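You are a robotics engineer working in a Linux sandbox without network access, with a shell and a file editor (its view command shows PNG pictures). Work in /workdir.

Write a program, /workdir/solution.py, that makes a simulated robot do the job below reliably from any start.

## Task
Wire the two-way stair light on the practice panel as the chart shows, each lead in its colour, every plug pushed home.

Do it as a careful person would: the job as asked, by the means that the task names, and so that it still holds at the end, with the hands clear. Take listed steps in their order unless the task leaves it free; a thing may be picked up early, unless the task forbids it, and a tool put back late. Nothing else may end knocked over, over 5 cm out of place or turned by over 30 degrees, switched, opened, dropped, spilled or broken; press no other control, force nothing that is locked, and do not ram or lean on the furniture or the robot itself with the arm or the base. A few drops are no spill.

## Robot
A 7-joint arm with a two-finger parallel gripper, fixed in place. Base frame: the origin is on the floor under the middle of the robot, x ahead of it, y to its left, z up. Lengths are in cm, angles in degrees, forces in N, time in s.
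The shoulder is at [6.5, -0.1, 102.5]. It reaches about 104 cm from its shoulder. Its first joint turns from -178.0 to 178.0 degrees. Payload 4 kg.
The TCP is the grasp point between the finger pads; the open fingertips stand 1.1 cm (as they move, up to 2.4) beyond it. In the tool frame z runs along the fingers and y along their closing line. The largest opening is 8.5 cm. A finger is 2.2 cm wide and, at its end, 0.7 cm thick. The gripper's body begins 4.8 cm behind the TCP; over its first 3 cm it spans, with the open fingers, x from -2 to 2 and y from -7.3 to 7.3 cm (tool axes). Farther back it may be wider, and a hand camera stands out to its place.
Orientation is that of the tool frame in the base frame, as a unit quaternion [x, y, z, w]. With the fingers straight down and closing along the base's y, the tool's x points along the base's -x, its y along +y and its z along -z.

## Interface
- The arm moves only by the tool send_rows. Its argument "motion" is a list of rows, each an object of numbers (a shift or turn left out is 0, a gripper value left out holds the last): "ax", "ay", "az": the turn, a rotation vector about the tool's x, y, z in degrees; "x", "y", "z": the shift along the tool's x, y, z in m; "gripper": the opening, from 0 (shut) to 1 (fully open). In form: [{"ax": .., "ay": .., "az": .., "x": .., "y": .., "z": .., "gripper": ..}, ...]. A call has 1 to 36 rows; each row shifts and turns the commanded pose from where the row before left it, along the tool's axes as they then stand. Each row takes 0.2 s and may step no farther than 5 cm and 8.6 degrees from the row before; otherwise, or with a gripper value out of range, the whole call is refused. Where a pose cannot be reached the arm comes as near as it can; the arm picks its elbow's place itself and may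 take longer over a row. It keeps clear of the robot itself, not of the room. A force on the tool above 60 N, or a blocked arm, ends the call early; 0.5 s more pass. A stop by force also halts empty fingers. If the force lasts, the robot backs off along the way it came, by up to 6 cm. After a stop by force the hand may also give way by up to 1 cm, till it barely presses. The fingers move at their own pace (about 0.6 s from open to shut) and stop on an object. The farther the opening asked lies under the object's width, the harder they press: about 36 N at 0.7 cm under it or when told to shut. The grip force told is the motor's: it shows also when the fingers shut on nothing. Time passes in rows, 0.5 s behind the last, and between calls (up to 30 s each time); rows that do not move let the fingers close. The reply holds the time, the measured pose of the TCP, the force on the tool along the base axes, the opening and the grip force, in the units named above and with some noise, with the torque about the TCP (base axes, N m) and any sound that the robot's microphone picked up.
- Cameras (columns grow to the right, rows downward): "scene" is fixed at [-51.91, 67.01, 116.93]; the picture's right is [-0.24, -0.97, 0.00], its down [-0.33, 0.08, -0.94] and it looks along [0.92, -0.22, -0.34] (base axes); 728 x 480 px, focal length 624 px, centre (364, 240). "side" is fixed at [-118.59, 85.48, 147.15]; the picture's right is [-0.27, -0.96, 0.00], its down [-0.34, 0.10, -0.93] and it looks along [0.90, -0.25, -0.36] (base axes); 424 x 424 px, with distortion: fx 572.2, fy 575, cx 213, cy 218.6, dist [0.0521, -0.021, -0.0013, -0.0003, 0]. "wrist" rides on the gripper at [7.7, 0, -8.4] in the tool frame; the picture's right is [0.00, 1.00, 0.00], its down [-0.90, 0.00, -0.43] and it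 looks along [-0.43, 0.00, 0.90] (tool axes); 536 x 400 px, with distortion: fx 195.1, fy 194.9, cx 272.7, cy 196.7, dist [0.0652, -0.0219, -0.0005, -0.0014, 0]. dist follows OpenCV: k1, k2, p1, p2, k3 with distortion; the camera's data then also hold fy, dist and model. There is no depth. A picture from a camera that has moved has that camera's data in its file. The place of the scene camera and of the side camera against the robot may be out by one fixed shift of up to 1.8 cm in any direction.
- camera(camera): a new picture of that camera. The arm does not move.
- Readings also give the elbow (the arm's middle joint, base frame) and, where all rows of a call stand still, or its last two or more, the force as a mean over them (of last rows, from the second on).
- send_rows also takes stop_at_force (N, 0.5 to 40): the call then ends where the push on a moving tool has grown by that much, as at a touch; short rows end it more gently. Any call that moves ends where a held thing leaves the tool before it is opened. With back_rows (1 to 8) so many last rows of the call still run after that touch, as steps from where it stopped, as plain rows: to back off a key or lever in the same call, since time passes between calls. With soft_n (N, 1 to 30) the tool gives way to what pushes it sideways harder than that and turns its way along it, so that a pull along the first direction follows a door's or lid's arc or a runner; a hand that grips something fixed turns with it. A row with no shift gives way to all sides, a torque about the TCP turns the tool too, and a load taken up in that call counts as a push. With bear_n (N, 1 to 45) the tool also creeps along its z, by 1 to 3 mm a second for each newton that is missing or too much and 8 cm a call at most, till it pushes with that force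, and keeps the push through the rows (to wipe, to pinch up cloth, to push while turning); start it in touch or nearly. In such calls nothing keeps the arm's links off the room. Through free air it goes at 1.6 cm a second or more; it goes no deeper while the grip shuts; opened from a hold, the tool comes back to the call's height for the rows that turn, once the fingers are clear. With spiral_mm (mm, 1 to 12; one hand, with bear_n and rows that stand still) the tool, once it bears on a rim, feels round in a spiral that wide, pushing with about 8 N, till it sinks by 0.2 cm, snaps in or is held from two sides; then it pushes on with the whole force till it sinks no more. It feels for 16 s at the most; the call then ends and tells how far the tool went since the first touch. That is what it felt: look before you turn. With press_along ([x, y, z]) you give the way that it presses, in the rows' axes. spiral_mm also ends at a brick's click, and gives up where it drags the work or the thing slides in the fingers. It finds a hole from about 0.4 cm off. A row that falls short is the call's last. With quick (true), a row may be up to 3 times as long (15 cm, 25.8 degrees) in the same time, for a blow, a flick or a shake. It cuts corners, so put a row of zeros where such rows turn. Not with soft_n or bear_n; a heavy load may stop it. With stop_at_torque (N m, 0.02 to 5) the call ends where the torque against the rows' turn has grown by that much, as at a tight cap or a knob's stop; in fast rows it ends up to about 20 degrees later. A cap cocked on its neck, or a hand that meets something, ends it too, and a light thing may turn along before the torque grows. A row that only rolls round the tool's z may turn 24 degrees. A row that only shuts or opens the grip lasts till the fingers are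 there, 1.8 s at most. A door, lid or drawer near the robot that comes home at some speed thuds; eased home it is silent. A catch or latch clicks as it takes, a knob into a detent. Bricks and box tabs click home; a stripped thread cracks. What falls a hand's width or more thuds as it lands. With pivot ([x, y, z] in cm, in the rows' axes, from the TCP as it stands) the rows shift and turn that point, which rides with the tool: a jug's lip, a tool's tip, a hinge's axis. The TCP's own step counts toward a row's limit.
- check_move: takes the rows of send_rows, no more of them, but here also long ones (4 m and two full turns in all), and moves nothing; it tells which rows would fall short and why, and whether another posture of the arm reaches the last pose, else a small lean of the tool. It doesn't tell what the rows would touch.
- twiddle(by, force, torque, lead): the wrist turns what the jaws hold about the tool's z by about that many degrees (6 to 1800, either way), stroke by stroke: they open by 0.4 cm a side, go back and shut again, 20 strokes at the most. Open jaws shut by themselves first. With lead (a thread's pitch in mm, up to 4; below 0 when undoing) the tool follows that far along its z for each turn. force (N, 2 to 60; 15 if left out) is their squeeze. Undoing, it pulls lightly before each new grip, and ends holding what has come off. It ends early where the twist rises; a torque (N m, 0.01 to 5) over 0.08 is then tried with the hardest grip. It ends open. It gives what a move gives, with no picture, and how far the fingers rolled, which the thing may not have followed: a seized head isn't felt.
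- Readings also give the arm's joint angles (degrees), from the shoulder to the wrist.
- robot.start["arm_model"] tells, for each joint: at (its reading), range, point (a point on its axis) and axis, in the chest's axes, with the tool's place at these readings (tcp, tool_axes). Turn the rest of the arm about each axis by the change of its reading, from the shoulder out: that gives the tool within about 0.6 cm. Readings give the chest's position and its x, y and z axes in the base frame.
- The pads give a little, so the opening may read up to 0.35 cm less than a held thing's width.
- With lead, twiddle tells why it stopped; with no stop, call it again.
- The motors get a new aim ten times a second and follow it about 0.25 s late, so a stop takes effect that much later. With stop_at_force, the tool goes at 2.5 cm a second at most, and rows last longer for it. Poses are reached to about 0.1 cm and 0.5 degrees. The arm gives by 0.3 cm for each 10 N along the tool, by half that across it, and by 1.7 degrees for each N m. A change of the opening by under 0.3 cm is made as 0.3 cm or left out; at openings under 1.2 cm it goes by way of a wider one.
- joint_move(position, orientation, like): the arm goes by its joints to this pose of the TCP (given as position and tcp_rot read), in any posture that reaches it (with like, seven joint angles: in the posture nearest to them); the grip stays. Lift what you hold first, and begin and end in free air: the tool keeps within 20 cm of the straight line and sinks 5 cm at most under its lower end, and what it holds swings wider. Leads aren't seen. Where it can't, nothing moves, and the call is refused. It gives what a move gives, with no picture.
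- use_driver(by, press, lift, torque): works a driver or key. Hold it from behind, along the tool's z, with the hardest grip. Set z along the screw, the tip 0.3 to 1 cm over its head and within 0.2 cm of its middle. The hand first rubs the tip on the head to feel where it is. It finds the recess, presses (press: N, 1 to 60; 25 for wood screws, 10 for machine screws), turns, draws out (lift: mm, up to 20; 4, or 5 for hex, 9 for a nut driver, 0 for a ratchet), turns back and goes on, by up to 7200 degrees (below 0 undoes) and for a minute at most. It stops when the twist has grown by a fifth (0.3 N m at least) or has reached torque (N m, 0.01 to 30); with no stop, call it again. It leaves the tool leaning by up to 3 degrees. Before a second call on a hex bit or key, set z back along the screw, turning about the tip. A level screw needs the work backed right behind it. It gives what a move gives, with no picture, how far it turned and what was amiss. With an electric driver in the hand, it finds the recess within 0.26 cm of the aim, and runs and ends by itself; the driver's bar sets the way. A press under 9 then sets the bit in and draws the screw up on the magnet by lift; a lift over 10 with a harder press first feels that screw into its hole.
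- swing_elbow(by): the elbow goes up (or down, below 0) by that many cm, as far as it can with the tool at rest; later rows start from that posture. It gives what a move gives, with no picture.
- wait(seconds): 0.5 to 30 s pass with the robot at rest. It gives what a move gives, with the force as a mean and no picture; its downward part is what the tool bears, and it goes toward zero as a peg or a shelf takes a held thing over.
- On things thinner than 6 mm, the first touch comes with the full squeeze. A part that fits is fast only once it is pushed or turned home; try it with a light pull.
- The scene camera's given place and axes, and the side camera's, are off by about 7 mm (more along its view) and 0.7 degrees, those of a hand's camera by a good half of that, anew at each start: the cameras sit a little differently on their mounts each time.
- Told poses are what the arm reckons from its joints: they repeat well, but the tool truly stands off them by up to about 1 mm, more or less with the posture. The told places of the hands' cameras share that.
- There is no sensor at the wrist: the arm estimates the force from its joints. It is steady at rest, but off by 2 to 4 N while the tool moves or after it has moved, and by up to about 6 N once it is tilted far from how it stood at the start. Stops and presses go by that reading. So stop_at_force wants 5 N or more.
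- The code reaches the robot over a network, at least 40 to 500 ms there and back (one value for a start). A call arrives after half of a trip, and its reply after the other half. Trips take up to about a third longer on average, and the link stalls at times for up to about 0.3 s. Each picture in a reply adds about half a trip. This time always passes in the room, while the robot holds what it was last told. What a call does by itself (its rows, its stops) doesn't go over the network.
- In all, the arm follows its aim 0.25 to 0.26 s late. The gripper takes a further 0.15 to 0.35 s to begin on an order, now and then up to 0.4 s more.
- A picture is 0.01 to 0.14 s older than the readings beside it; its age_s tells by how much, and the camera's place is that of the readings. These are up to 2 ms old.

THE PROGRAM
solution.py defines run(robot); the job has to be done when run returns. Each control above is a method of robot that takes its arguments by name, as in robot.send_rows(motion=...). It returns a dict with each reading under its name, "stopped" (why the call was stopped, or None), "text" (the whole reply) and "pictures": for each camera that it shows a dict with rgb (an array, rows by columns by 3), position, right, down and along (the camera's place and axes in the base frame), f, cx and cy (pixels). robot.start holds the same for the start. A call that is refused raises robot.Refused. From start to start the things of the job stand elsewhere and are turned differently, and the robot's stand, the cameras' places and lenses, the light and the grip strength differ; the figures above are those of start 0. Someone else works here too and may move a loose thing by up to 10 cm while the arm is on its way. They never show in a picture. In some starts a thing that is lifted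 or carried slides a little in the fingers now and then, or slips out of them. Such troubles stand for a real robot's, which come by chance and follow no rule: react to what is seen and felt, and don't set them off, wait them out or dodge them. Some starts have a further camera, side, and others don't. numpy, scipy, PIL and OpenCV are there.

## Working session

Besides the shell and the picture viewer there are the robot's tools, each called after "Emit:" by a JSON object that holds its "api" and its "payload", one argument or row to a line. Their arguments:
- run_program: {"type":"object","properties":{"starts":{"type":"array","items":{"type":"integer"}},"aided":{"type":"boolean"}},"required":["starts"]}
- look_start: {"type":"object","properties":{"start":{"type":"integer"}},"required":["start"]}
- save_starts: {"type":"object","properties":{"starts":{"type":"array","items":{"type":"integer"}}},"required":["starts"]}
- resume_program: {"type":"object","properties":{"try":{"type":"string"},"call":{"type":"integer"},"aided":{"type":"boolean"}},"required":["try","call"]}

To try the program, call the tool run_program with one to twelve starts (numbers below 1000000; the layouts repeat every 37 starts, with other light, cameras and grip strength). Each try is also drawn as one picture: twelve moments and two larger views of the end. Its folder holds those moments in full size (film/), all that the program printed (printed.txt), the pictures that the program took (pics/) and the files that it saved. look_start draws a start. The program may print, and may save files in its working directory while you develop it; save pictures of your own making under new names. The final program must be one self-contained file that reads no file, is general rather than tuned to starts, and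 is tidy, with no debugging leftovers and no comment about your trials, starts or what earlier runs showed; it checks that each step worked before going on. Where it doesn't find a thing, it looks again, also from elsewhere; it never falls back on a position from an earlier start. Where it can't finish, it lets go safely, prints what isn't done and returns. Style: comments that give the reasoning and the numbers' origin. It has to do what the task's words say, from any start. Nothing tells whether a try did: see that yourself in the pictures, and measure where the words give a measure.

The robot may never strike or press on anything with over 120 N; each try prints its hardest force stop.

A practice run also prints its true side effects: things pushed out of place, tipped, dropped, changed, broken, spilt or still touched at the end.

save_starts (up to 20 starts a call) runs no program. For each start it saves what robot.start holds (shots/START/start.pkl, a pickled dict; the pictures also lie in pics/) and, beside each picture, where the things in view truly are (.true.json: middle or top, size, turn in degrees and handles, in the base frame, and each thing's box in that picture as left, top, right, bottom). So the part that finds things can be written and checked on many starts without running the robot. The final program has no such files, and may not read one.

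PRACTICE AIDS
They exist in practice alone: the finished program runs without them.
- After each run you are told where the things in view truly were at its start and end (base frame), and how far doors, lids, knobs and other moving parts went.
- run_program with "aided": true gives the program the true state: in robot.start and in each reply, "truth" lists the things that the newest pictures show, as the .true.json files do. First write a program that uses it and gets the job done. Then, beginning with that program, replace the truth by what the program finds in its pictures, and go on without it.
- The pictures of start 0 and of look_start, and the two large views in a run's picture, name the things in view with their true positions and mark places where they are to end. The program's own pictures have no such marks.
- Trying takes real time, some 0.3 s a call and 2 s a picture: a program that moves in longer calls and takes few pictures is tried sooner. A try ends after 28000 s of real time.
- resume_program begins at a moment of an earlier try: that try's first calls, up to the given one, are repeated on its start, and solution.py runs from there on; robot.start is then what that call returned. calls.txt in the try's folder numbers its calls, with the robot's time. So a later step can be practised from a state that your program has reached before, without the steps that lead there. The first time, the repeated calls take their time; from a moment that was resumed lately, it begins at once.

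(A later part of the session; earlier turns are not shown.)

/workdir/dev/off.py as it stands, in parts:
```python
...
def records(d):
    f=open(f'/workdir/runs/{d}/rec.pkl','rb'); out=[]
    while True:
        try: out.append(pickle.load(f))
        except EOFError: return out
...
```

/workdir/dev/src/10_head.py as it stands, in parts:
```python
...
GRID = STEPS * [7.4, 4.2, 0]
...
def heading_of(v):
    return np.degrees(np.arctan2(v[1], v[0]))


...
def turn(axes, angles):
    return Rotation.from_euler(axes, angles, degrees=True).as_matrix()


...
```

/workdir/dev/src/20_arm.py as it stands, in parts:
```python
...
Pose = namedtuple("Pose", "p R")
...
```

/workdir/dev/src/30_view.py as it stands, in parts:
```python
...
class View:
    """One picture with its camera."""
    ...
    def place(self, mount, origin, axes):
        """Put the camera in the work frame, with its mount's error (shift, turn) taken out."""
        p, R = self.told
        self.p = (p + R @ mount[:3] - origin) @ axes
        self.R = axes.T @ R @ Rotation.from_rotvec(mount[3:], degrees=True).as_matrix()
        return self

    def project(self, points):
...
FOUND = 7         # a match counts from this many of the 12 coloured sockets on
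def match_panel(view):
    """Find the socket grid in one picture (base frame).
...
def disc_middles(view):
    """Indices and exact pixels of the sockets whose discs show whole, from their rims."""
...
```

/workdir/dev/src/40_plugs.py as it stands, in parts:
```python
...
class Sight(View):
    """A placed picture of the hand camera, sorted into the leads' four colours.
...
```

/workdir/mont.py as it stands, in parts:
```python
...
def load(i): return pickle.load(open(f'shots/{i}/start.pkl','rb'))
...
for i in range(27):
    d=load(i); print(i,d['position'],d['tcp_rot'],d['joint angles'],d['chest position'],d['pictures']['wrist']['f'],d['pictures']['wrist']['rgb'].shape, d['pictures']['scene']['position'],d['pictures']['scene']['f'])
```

Emit:
{"api": "run_program", "payload": {
  "starts": [64,101,175,71,108,182,68,70,54,48]
}}

```text
start 64: the program ran to its end; ended at 209 s after 105 calls; force stops 0; side effects: none; picture: runs/027_start64/film.png
truly, at the start (base frame, cm): red patch lead middle [34.1, 51.7, 74.3]; red patch plug middle [25.9, 48.7, 74.6], turned -60.0 degrees; red patch plug middle [27.9, 45.3, 74.6], turned -60.0 degrees; red patch lead middle [29.3, 66.6, 74.3]; red patch plug middle [24.7, 59.0, 74.6], turned -19.0 degrees; red patch plug middle [28.5, 57.8, 74.6], turned -19.0 degrees; red patch lead middle [88.2, 10.5, 75.6]; red patch plug middle [81.9, 4.6, 74.8], turned 42.0 degrees; red patch plug middle [84.8, 2.7, 74.7], turned -115.0 degrees; yellow patch lead middle [31.7, 30.0, 74.3]; yellow patch plug middle [34.2, 22.0, 74.6], turned 32.0 degrees; yellow patch plug middle [37.6, 24.1, 74.6], turned 32.0 degrees; yellow patch lead middle [47.5, 9.0, 74.3]; yellow patch plug middle [44.7, 16.8, 74.6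], turned -146.0 degrees; yellow patch plug middle [41.4, 14.6, 74.6], turned -146.0 degrees; black patch lead middle [45.0, 48.5, 74.3]
truly, at the end (base frame, cm): red patch lead middle [34.1, 51.7, 74.3]; red patch plug middle [25.9, 48.7, 74.6], turned -60.0 degrees; red patch plug middle [27.9, 45.3, 74.6], turned -60.0 degrees; red patch lead middle [29.3, 66.6, 74.3]; red patch plug middle [24.7, 59.0, 74.6], turned -19.0 degrees; red patch plug middle [28.5, 57.8, 74.6], turned -19.0 degrees; red patch lead middle [88.2, 10.5, 75.6]; red patch plug middle [81.9, 4.6, 74.8], turned 42.0 degrees; red patch plug middle [84.8, 2.7, 74.7], turned -115.0 degrees; yellow patch lead middle [31.7, 30.0, 74.3]; yellow patch plug middle [34.2, 22.0, 74.6], turned 32.0 degrees; yellow patch plug middle [37.6, 24.1, 74.6], turned 32.0 degrees; yellow patch lead middle [47.5, 9.0, 74.3]; yellow patch plug middle [44.7, 16.8, 74.6], turned -146.0 degrees; yellow patch plug middle [41.4, 14.6, 74.6], turned -146.0 degrees; black patch lead middle [45.0, 48.5, 74.3]
the hand camera's views of the sockets do not agree
Not wired: supply L, fuse IN, switch A C, switch B C, lamp L, supply N, fuse OUT, switch A 1, switch B 1, lamp N, supply E, switch A 2, switch B 2, lamp E

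start 101: the program ran to its end; ended at 1864 s after 857 calls; force stops 0; side effects: none; picture: runs/027_start101/film.png
truly, at the start (base frame, cm): red patch lead middle [34.1, 51.7, 74.3]; red patch plug middle [25.9, 48.7, 74.6], turned -60.0 degrees; red patch plug middle [27.9, 45.3, 74.6], turned -60.0 degrees; red patch lead middle [29.3, 66.6, 74.3]; red patch plug middle [24.7, 59.0, 74.6], turned -19.0 degrees; red patch plug middle [28.5, 57.8, 74.6], turned -19.0 degrees; red patch lead middle [88.2, 10.5, 75.6]; red patch plug middle [81.9, 4.6, 74.8], turned 42.0 degrees; red patch plug middle [84.8, 2.7, 74.7], turned -115.0 degrees; yellow patch lead middle [31.7, 30.0, 74.3]; yellow patch plug middle [34.2, 22.0, 74.6], turned 32.0 degrees; yellow patch plug middle [37.6, 24.1, 74.6], turned 32.0 degrees; yellow patch lead middle [47.5, 9.0, 74.3]; yellow patch plug middle [44.7, 16.8, 74.6], turned -146.0 degrees; yellow patch plug middle [41.4, 14.6, 74.6], turned -146.0 degrees; black patch lead middle [45.0, 48.5, 74.3]
truly, at the end (base frame, cm): red patch lead middle [49.0, 33.7, 84.2]; red patch plug middle [47.7, 39.6, 79.2], turned 4.0 degrees; red patch plug middle [52.9, 34.3, 79.2], turned -25.0 degrees; red patch lead middle [54.6, 32.2, 86.2]; red patch plug middle [58.1, 29.1, 79.2], turned -19.0 degrees; red patch plug middle [49.9, 31.4, 79.2], turned -15.0 degrees; red patch lead middle [68.4, 20.0, 81.9]; red patch plug middle [68.6, 18.7, 79.2], turned -15.0 degrees; red patch plug middle [63.4, 23.9, 79.2], turned -39.0 degrees; yellow patch lead middle [56.6, 24.3, 86.3]; yellow patch plug middle [60.4, 20.9, 79.2], turned -44.0 degrees; yellow patch plug middle [55.2, 26.1, 79.2], turned 35.0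 degrees; yellow patch lead middle [55.0, 21.3, 86.9]; yellow patch plug middle [52.2, 23.2, 79.2], turned -104.0 degrees; yellow patch plug middle [57.4, 18.0, 79.2], turned -79.0 degrees; black patch lead middle [52.9, 26.6, 83.5]
switch B C to lamp L: the plug did not arrive: stopped in row 1: the held thing left the tool; the commanded pose is now the measured one
switch A 1 to switch B 1: the plug did not snap home
lamp E to supply E: the plug did not snap home
lamp E to supply E: the pin does not find the hole
All 14 plugs are home.

start 175: the program ran to its end; ended at 2192 s after 1106 calls; force stops 0; side effects: sw lead green6 a on the floor; sw lead green6 b on the floor; picture: runs/027_start175/film.png
truly, at the start (base frame, cm): red patch lead middle [34.1, 51.7, 74.3]; red patch plug middle [25.9, 48.7, 74.6], turned -60.0 degrees; red patch plug middle [27.9, 45.3, 74.6], turned -60.0 degrees; red patch lead middle [29.3, 66.6, 74.3]; red patch plug middle [24.7, 59.1, 74.6], turned -19.0 degrees; red patch plug middle [28.4, 57.8, 74.6], turned -19.0 degrees; red patch lead middle [88.2, 10.5, 75.6]; red patch plug middle [81.9, 4.6, 74.8], turned 42.0 degrees; red patch plug middle [84.8, 2.7, 74.7], turned -115.0 degrees; yellow patch lead middle [31.6, 30.0, 74.3]; yellow patch plug middle [34.2, 22.0, 74.6], turned 32.0 degrees; yellow patch plug middle [37.6, 24.1, 74.6], turned 32.0 degrees; yellow patch lead middle [47.5, 9.0, 74.3]; yellow patch plug middle [44.7, 16.8, 74.6], turned -146.0 degrees; yellow patch plug middle [41.3, 14.6, 74.6], turned -146.0 degrees; black patch lead middle [45.0, 48.5, 74.3]
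truly, at the end (base frame, cm): red patch lead middle [50.2, 34.8, 86.1]; red patch plug middle [47.7, 39.6, 79.2], turned -10.0 degrees; red patch plug middle [52.9, 34.4, 79.2], turned -25.0 degrees; red patch lead middle [54.7, 32.2, 86.2]; red patch plug middle [58.1, 29.1, 79.2], turned -31.0 degrees; red patch plug middle [49.9, 31.4, 79.2], turned -15.0 degrees; red patch lead middle [67.8, 22.5, 87.1]; red patch plug middle [63.4, 23.9, 79.2], turned -44.0 degrees; red patch plug middle [68.6, 18.7, 79.2], turned -62.0 degrees; yellow patch lead middle [58.5, 24.8, 86.2]; yellow patch plug middle [60.4, 20.9, 79.2], turned -47.0 degrees; yellow patch plug middle [55.2, 26.2, 79.2], turned -19.0 degrees; yellow patch lead middle [57.1, 22.3, 86.0]; yellow patch plug middle [52.2, 23.2, 79.2], turned -109.0 degrees; yellow patch plug middle [57.4, 18.0, 79.2], turned -38.0 degrees; black patch lead middle [53.6, 27.5, 86.3]
supply N to lamp N: the plug has been moved
lamp E to supply E: no green plug is to be seen
lamp E to supply E: no green plug is to be seen
lamp E to supply E: no green plug is to be seen
lamp E to supply E: no green plug is to be seen
Not wired: supply E, lamp E

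start 71: the program ran to its end; ended at 2304 s after 1158 calls; force stops 0; side effects: none; picture: runs/027_start71/film.png
truly, at the start (base frame, cm): red patch lead middle [31.4, 67.0, 74.3]; red patch plug middle [22.8, 64.9, 74.6], turned -64.0 degrees; red patch plug middle [24.6, 61.3, 74.6], turned -64.0 degrees; red patch lead middle [11.3, 67.9, 74.3]; red patch plug middle [7.3, 60.1, 74.6], turned -14.0 degrees; red patch plug middle [11.1, 59.1, 74.6], turned -14.0 degrees; red patch lead middle [78.3, 21.4, 74.3]; red patch plug middle [73.7, 14.0, 74.7], turned -17.0 degrees; red patch plug middle [77.6, 12.5, 74.6], turned -18.0 degrees; yellow patch lead middle [26.3, 46.7, 74.3]; yellow patch plug middle [29.6, 39.0, 74.6], turned 37.0 degrees; yellow patch plug middle [32.8, 41.4, 74.6], turned 37.0 degrees; yellow patch lead middle [41.4, 20.9, 74.3]; yellow patch plug middle [42.0, 29.2, 74.6], turned -170.0 degrees; yellow patch plug middle [38.0, 28.5, 74.6], turned -170.0 degrees; black patch lead middle [23.9, 63.5, 74.5]
truly, at the end (base frame, cm): red patch lead middle [44.5, 51.9, 86.8]; red patch plug middle [45.8, 48.5, 79.2], turned -68.0 degrees; red patch plug middle [40.6, 53.7, 79.2], turned -60.0 degrees; red patch lead middle [47.5, 45.9, 86.5]; red patch plug middle [51.1, 43.3, 79.2], turned -65.0 degrees; red patch plug middle [42.9, 45.5, 79.2], turned -6.0 degrees; red patch lead middle [57.2, 36.3, 82.5]; red patch plug middle [56.2, 38.0, 79.2], turned -90.0 degrees; red patch plug middle [61.5, 32.8, 79.2], turned -17.0 degrees; yellow patch lead middle [50.4, 37.4, 83.8]; yellow patch plug middle [45.1, 37.3, 79.2], turned -83.0 degrees; yellow patch plug middle [50.4, 32.1, 79.5], turned -42.0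 degrees; yellow patch lead middle [53.1, 39.6, 84.9]; yellow patch plug middle [48.1, 40.3, 79.2], turned -74.0 degrees; yellow patch plug middle [53.3, 35.1, 79.2], turned 49.0 degrees; black patch lead middle [46.2, 42.3, 83.0]
switch A 1 to switch B 1: something is caught under the plug
switch A 1 to switch B 1: the plug did not snap home
switch A 1 to switch B 1: the plug did not arrive: it fell short
switch A 2 to switch B 2: something is caught under the plug
lamp E to supply E: the plug did not snap home
lamp E to supply E: something is caught under the plug
lamp E to supply E: the plug did not snap home
lamp E to supply E: the fingers did not close on the plug alone
All 14 plugs are home.

start 108: the program ran to its end; ended at 2319 s after 1198 calls; force stops 0; side effects: none; picture: runs/027_start108/film.png
truly, at the start (base frame, cm): red patch lead middle [31.4, 67.0, 74.3]; red patch plug middle [22.8, 64.9, 74.6], turned -64.0 degrees; red patch plug middle [24.6, 61.3, 74.6], turned -64.0 degrees; red patch lead middle [11.3, 67.9, 74.3]; red patch plug middle [7.3, 60.1, 74.6], turned -14.0 degrees; red patch plug middle [11.1, 59.1, 74.6], turned -14.0 degrees; red patch lead middle [78.3, 21.4, 74.3]; red patch plug middle [73.7, 14.0, 74.7], turned -17.0 degrees; red patch plug middle [77.6, 12.5, 74.6], turned -18.0 degrees; yellow patch lead middle [26.3, 46.7, 74.3]; yellow patch plug middle [29.6, 39.0, 74.6], turned 37.0 degrees; yellow patch plug middle [32.8, 41.4, 74.6], turned 37.0 degrees; yellow patch lead middle [41.4, 20.9, 74.3]; yellow patch plug middle [42.0, 29.2, 74.6], turned -170.0 degrees; yellow patch plug middle [38.0, 28.5, 74.6], turned -170.0 degrees; black patch lead middle [23.9, 63.5, 74.5]
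truly, at the end (base frame, cm): red patch lead middle [44.5, 51.8, 86.8]; red patch plug middle [45.8, 48.5, 79.2], turned -65.0 degrees; red patch plug middle [40.6, 53.7, 79.2], turned -50.0 degrees; red patch lead middle [47.5, 45.9, 86.5]; red patch plug middle [51.0, 43.3, 79.2], turned -66.0 degrees; red patch plug middle [42.9, 45.5, 79.2], turned -6.0 degrees; red patch lead middle [60.9, 38.4, 84.7]; red patch plug middle [56.3, 38.0, 79.2], turned -46.0 degrees; red patch plug middle [61.5, 32.8, 79.2], turned -21.0 degrees; yellow patch lead middle [50.9, 37.3, 82.5]; yellow patch plug middle [45.1, 37.3, 79.2], turned -85.0 degrees; yellow patch plug middle [50.3, 32.1, 79.2], turned -28.0 degrees; yellow patch lead middle [53.1, 41.0, 84.5]; yellow patch plug middle [48.1, 40.3, 79.2], turned -72.0 degrees; yellow patch plug middle [53.3, 35.1, 79.2], turned -62.0 degrees; black patch lead middle [46.4, 42.5, 83.0]
switch B C to lamp L: something is caught under the plug
lamp E to supply E: the plug did not arrive: it fell short
lamp E to supply E: the plug did not arrive: stopped in row 12: the held thing left the tool; the commanded pose is now the measured one
All 14 plugs are home.

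start 182: the program ran to its end; ended at 2098 s after 1025 calls; force stops 0; side effects: none; picture: runs/027_start182/film.png
truly, at the start (base frame, cm): red patch lead middle [31.4, 67.0, 74.3]; red patch plug middle [22.8, 64.9, 74.6], turned -64.0 degrees; red patch plug middle [24.6, 61.3, 74.6], turned -64.0 degrees; red patch lead middle [11.3, 67.9, 74.3]; red patch plug middle [7.3, 60.1, 74.6], turned -14.0 degrees; red patch plug middle [11.1, 59.1, 74.6], turned -14.0 degrees; red patch lead middle [78.3, 21.4, 74.3]; red patch plug middle [73.7, 14.0, 74.7], turned -17.0 degrees; red patch plug middle [77.6, 12.5, 74.6], turned -18.0 degrees; yellow patch lead middle [26.3, 46.7, 74.3]; yellow patch plug middle [29.6, 39.0, 74.6], turned 37.0 degrees; yellow patch plug middle [32.8, 41.4, 74.6], turned 37.0 degrees; yellow patch lead middle [41.4, 20.9, 74.3]; yellow patch plug middle [42.0, 29.2, 74.6], turned -170.0 degrees; yellow patch plug middle [38.0, 28.5, 74.6], turned -170.0 degrees; black patch lead middle [23.9, 63.5, 74.5]
truly, at the end (base frame, cm): red patch lead middle [44.8, 52.1, 86.6]; red patch plug middle [45.8, 48.5, 79.2], turned -48.0 degrees; red patch plug middle [40.6, 53.7, 79.2], turned -50.0 degrees; red patch lead middle [47.5, 45.8, 86.6]; red patch plug middle [51.1, 43.3, 79.2], turned -46.0 degrees; red patch plug middle [42.9, 45.5, 79.2], turned -4.0 degrees; red patch lead middle [61.1, 36.8, 86.7]; red patch plug middle [56.3, 38.0, 79.2], turned -52.0 degrees; red patch plug middle [61.5, 32.8, 79.2], turned -44.0 degrees; yellow patch lead middle [50.2, 36.5, 85.8]; yellow patch plug middle [45.1, 37.3, 79.2], turned -83.0 degrees; yellow patch plug middle [50.4, 32.1, 79.2], turned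 -28.0 degrees; yellow patch lead middle [52.1, 39.0, 86.6]; yellow patch plug middle [48.1, 40.3, 79.2], turned -15.0 degrees; yellow patch plug middle [53.3, 35.1, 79.2], turned -46.0 degrees; black patch lead middle [45.4, 41.3, 83.6]
fuse IN to supply L: something is caught under the plug
switch B C to lamp L: the pin does not find the hole
switch A 1 to switch B 1: the plug did not snap home
All 14 plugs are home.

start 68: the program ran to its end; ended at 1705 s after 825 calls; force stops 0; side effects: none; picture: runs/027_start68/film.png
truly, at the start (base frame, cm): red patch lead middle [25.4, 54.6, 74.5]; red patch plug middle [16.5, 53.3, 74.6], turned -70.0 degrees; red patch plug middle [18.8, 48.7, 74.7], turned -61.0 degrees; red patch lead middle [28.4, 74.6, 74.3]; red patch plug middle [20.9, 70.0, 74.6], turned -46.0 degrees; red patch plug middle [23.7, 67.1, 74.6], turned -46.0 degrees; red patch lead middle [75.9, 15.4, 74.3]; red patch plug middle [69.3, 9.6, 74.6], turned -36.0 degrees; red patch plug middle [72.5, 7.3, 74.6], turned -36.0 degrees; yellow patch lead middle [22.9, 34.8, 74.3]; yellow patch plug middle [29.3, 29.3, 74.6], turned 63.0 degrees; yellow patch plug middle [31.1, 32.9, 74.6], turned 63.0 degrees; yellow patch lead middle [51.9, 10.6, 74.3]; yellow patch plug middle [46.3, 16.4, 74.6], turned -119.0 degrees; yellow patch plug middle [44.4, 12.9, 74.6], turned -119.0 degrees; black patch lead middle [25.6, 52.2, 74.3]
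truly, at the end (base frame, cm): red patch lead middle [44.1, 45.8, 87.1]; red patch plug middle [40.6, 46.7, 79.2], turned 4.0 degrees; red patch plug middle [45.8, 41.4, 79.2], turned -25.0 degrees; red patch lead middle [47.4, 38.9, 86.5]; red patch plug middle [51.1, 36.2, 79.2], turned -29.0 degrees; red patch plug middle [42.9, 38.5, 79.2], turned -7.0 degrees; red patch lead middle [61.1, 29.9, 86.7]; red patch plug middle [56.3, 31.0, 79.2], turned -36.0 degrees; red patch plug middle [61.5, 25.8, 79.2], turned -73.0 degrees; yellow patch lead middle [49.1, 28.2, 86.4]; yellow patch plug middle [50.3, 25.0, 79.2], turned -24.0 degrees; yellow patch plug middle [45.1, 30.2, 79.2], turned -3.0 degrees; yellow patch lead middle [51.8, 28.9, 85.2]; yellow patch plug middle [53.3, 28.0, 79.2], turned -96.0 degrees; yellow patch plug middle [48.1, 33.2, 79.2], turned -60.0 degrees; black patch lead middle [47.2, 34.9, 83.9]
supply N to lamp N: the plug has been moved
supply N to lamp N: something lay under the fingers
All 14 plugs are home.

start 70: the program ran to its end; ended at 6283 s after 2543 calls; force stops 0; side effects: none; picture: runs/027_start70/film.png
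truly, at the start (base frame, cm): red patch lead middle [24.3, 64.2, 74.3]; red patch plug middle [20.0, 56.5, 74.6], turned -17.0 degrees; red patch plug middle [23.8, 55.4, 74.6], turned -17.0 degrees; red patch lead middle [23.3, 74.7, 74.3]; red patch plug middle [17.9, 67.7, 74.6], turned -25.0 degrees; red patch plug middle [21.5, 66.0, 74.6], turned -25.0 degrees; red patch lead middle [70.6, 11.8, 74.3]; red patch plug middle [65.0, 4.9, 74.6], turned -26.0 degrees; red patch plug middle [68.6, 3.2, 74.6], turned -26.0 degrees; yellow patch lead middle [25.4, 41.5, 74.3]; yellow patch plug middle [28.8, 35.5, 74.6], turned 22.0 degrees; yellow patch plug middle [32.5, 37.0, 74.6], turned 22.0 degrees; yellow patch lead middle [49.6, 12.5, 74.3]; yellow patch plug middle [49.0, 20.8, 74.6], turned -162.0 degrees; yellow patch plug middle [45.2, 19.5, 74.6], turned -162.0 degrees; black patch lead middle [28.8, 58.0, 74.3]
truly, at the end (base frame, cm): red patch lead middle [48.9, 50.0, 86.1]; red patch plug middle [44.1, 50.2, 79.2], turned -77.0 degrees; red patch plug middle [49.4, 45.0, 79.2], turned 86.0 degrees; red patch lead middle [50.8, 41.8, 86.6]; red patch plug middle [54.6, 39.7, 79.2], turned -16.0 degrees; red patch plug middle [46.4, 42.0, 79.2], turned -17.0 degrees; red patch lead middle [62.8, 31.5, 81.2]; red patch plug middle [56.5, 27.2, 78.7], turned 83.0 degrees; red patch plug middle [59.8, 34.5, 79.2], turned 137.0 degrees; yellow patch lead middle [48.2, 32.1, 84.6]; yellow patch plug middle [48.7, 33.8, 79.2], turned 46.0 degrees; yellow patch plug middle [53.9, 28.6, 79.2], turned -20.0 degrees; yellow patch lead middle [55.4, 35.7, 84.8]; yellow patch plug middle [56.9, 31.5, 79.2], turned -11.0 degrees; yellow patch plug middle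 [51.6, 36.8, 79.2], turned -106.0 degrees; black patch lead middle [49.1, 38.3, 81.0]
fuse IN to supply L: a plug is not quite home
fuse IN to supply L: the pin does not find the hole
fuse IN to supply L: a plug is not quite home
fuse IN to supply L: the pin does not find the hole
fuse IN to supply L: the pin does not find the hole
switch B C to lamp L: a plug is not quite home
switch B C to lamp L: the plug did not arrive: it fell short
switch B C to lamp L: a plug is not quite home
switch B C to lamp L: the pin does not find the hole
switch B C to lamp L: the plug did not snap home
switch B C to lamp L: the fingers did not close on the plug alone
switch B C to lamp L: a plug is not quite home
switch B C to lamp L: the plug did not snap home
switch A C to fuse OUT: a plug is not quite home
switch A C to fuse OUT: something is caught under the plug
switch A C to fuse OUT: a plug is not quite home
switch A C to fuse OUT: a plug is not quite home
switch A C to fuse OUT: the plug did not snap home
switch A C to fuse OUT: the pin does not find the hole
switch A 1 to switch B 1: the pin does not find the hole
switch A 1 to switch B 1: a plug is not quite home
switch A 1 to switch B 1: the pin does not find the hole
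switch A 1 to switch B 1: something is caught under the plug
switch A 1 to switch B 1: the pin does not find the hole
switch A 1 to switch B 1: the pin does not find the hole
switch A 1 to switch B 1: a plug is not quite home
switch A 2 to switch B 2: the pin does not find the hole
switch A 2 to switch B 2: a plug is not quite home
switch A 2 to switch B 2: a plug is not quite home
switch A 2 to switch B 2: the pin does not find the hole
supply N to lamp N: the pin does not find the hole
lamp E to supply E: the pin does not find the hole
lamp E to supply E: the pin does not find the hole
lamp E to supply E: the pin does not find the hole
lamp E to supply E: the pin does not find the hole
lamp E to supply E: the plug did not snap home
lamp E to supply E: the plug did not arrive: stopped in row 24: the arm was blocked; the commanded pose is now the measured one
Not wired: lamp L

start 54: the program ran to its end; ended at 1450 s after 722 calls; force stops 0; side effects: none; picture: runs/027_start54/film.png
truly, at the start (base frame, cm): red patch lead middle [38.9, 57.9, 74.3]; red patch plug middle [31.0, 53.9, 74.6], turned -50.0 degrees; red patch plug middle [33.6, 50.8, 74.6], turned -50.0 degrees; red patch lead middle [23.8, 64.2, 74.3]; red patch plug middle [15.1, 62.7, 74.6], turned -67.0 degrees; red patch plug middle [16.6, 59.0, 74.6], turned -67.0 degrees; red patch lead middle [84.4, 12.9, 74.3]; red patch plug middle [76.6, 8.8, 74.6], turned -49.0 degrees; red patch plug middle [79.2, 5.8, 74.6], turned -49.0 degrees; yellow patch lead middle [32.0, 42.6, 74.3]; yellow patch plug middle [32.8, 34.7, 74.6], turned 12.0 degrees; yellow patch plug middle [36.7, 35.5, 74.6], turned 12.0 degrees; yellow patch lead middle [50.1, 16.4, 74.3]; yellow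 patch plug middle [44.8, 22.9, 74.6], turned -127.0 degrees; yellow patch plug middle [42.4, 19.7, 74.6], turned -127.0 degrees; black patch lead middle [34.2, 54.0, 74.8]
truly, at the end (base frame, cm): red patch lead middle [51.0, 43.2, 82.0]; red patch plug middle [46.4, 42.0, 79.2], turned -25.0 degrees; red patch plug middle [54.6, 39.7, 79.2], turned -25.0 degrees; red patch lead middle [49.1, 50.0, 86.0]; red patch plug middle [44.1, 50.2, 79.2], turned -47.0 degrees; red patch plug middle [49.4, 45.0, 79.2], turned -65.0 degrees; red patch lead middle [63.2, 33.4, 87.3]; red patch plug middle [59.8, 34.5, 79.2], turned -16.0 degrees; red patch plug middle [65.0, 29.2, 79.2], turned -91.0 degrees; yellow patch lead middle [53.3, 32.9, 84.8]; yellow patch plug middle [53.9, 28.6, 79.2], turned -35.0 degrees; yellow patch plug middle [48.7, 33.8, 79.2], turned -27.0 degrees; yellow patch lead middle [55.3, 35.1, 86.2]; yellow patch plug middle [56.8, 31.5, 79.2], turned -82.0 degrees; yellow patch plug middle [51.6, 36.8, 79.2], turned -47.0 degrees; black patch lead middle [49.3, 39.0, 84.0]
switch A C to fuse OUT: something is caught under the plug
All 14 plugs are home.

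start 48: the program ran to its end; ended at 1649 s after 827 calls; force stops 0; side effects: none; picture: runs/027_start48/film.png
truly, at the start (base frame, cm): red patch lead middle [22.5, 74.9, 74.3]; red patch plug middle [17.1, 67.9, 74.6], turned -24.0 degrees; red patch plug middle [20.8, 66.3, 74.6], turned -24.0 degrees; red patch lead middle [10.6, 69.8, 74.3]; red patch plug middle [1.9, 69.0, 74.6], turned -72.0 degrees; red patch plug middle [3.1, 65.2, 74.6], turned -72.0 degrees; red patch lead middle [73.8, 18.5, 74.3]; red patch plug middle [65.1, 19.4, 74.6], turned -82.0 degrees; red patch plug middle [65.6, 15.4, 74.6], turned -82.0 degrees; yellow patch lead middle [17.7, 44.9, 74.3]; yellow patch plug middle [19.9, 37.1, 74.6], turned 28.0 degrees; yellow patch plug middle [23.4, 39.1, 74.6], turned 28.0 degrees; yellow patch lead middle [39.0, 22.6, 74.3]; yellow patch plug middle [36.5, 30.6, 74.6], turned -148.0 degrees; yellow patch plug middle [33.1, 28.4, 74.6], turned -148.0 degrees; black patch lead middle [18.6, 58.4, 74.3]
truly, at the end (base frame, cm): red patch lead middle [41.1, 46.1, 87.0]; red patch plug middle [35.8, 45.5, 79.2], turned -74.0 degrees; red patch plug middle [44.0, 43.3, 79.2], turned -50.0 degrees; red patch lead middle [38.7, 53.7, 85.5]; red patch plug middle [33.5, 53.7, 79.2], turned -40.0 degrees; red patch plug middle [38.8, 48.5, 79.2], turned -66.0 degrees; red patch lead middle [52.9, 37.1, 87.3]; red patch plug middle [49.2, 38.0, 79.2], turned -69.0 degrees; red patch plug middle [54.5, 32.8, 79.2], turned -15.0 degrees; yellow patch lead middle [40.3, 35.8, 86.3]; yellow patch plug middle [43.3, 32.1, 79.2], turned -28.0 degrees; yellow patch plug middle [38.1, 37.3, 79.2], turned 16.0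 degrees; yellow patch lead middle [44.4, 39.0, 86.8]; yellow patch plug middle [41.0, 40.3, 79.2], turned -33.0 degrees; yellow patch plug middle [46.3, 35.1, 79.2], turned -5.0 degrees; black patch lead middle [37.4, 40.3, 82.3]
fuse IN to supply L: the plug did not arrive: it fell short
fuse IN to supply L: the plug did not arrive: it fell short
switch A 1 to switch B 1: the fingers did not close on the plug alone
All 14 plugs are home.
```

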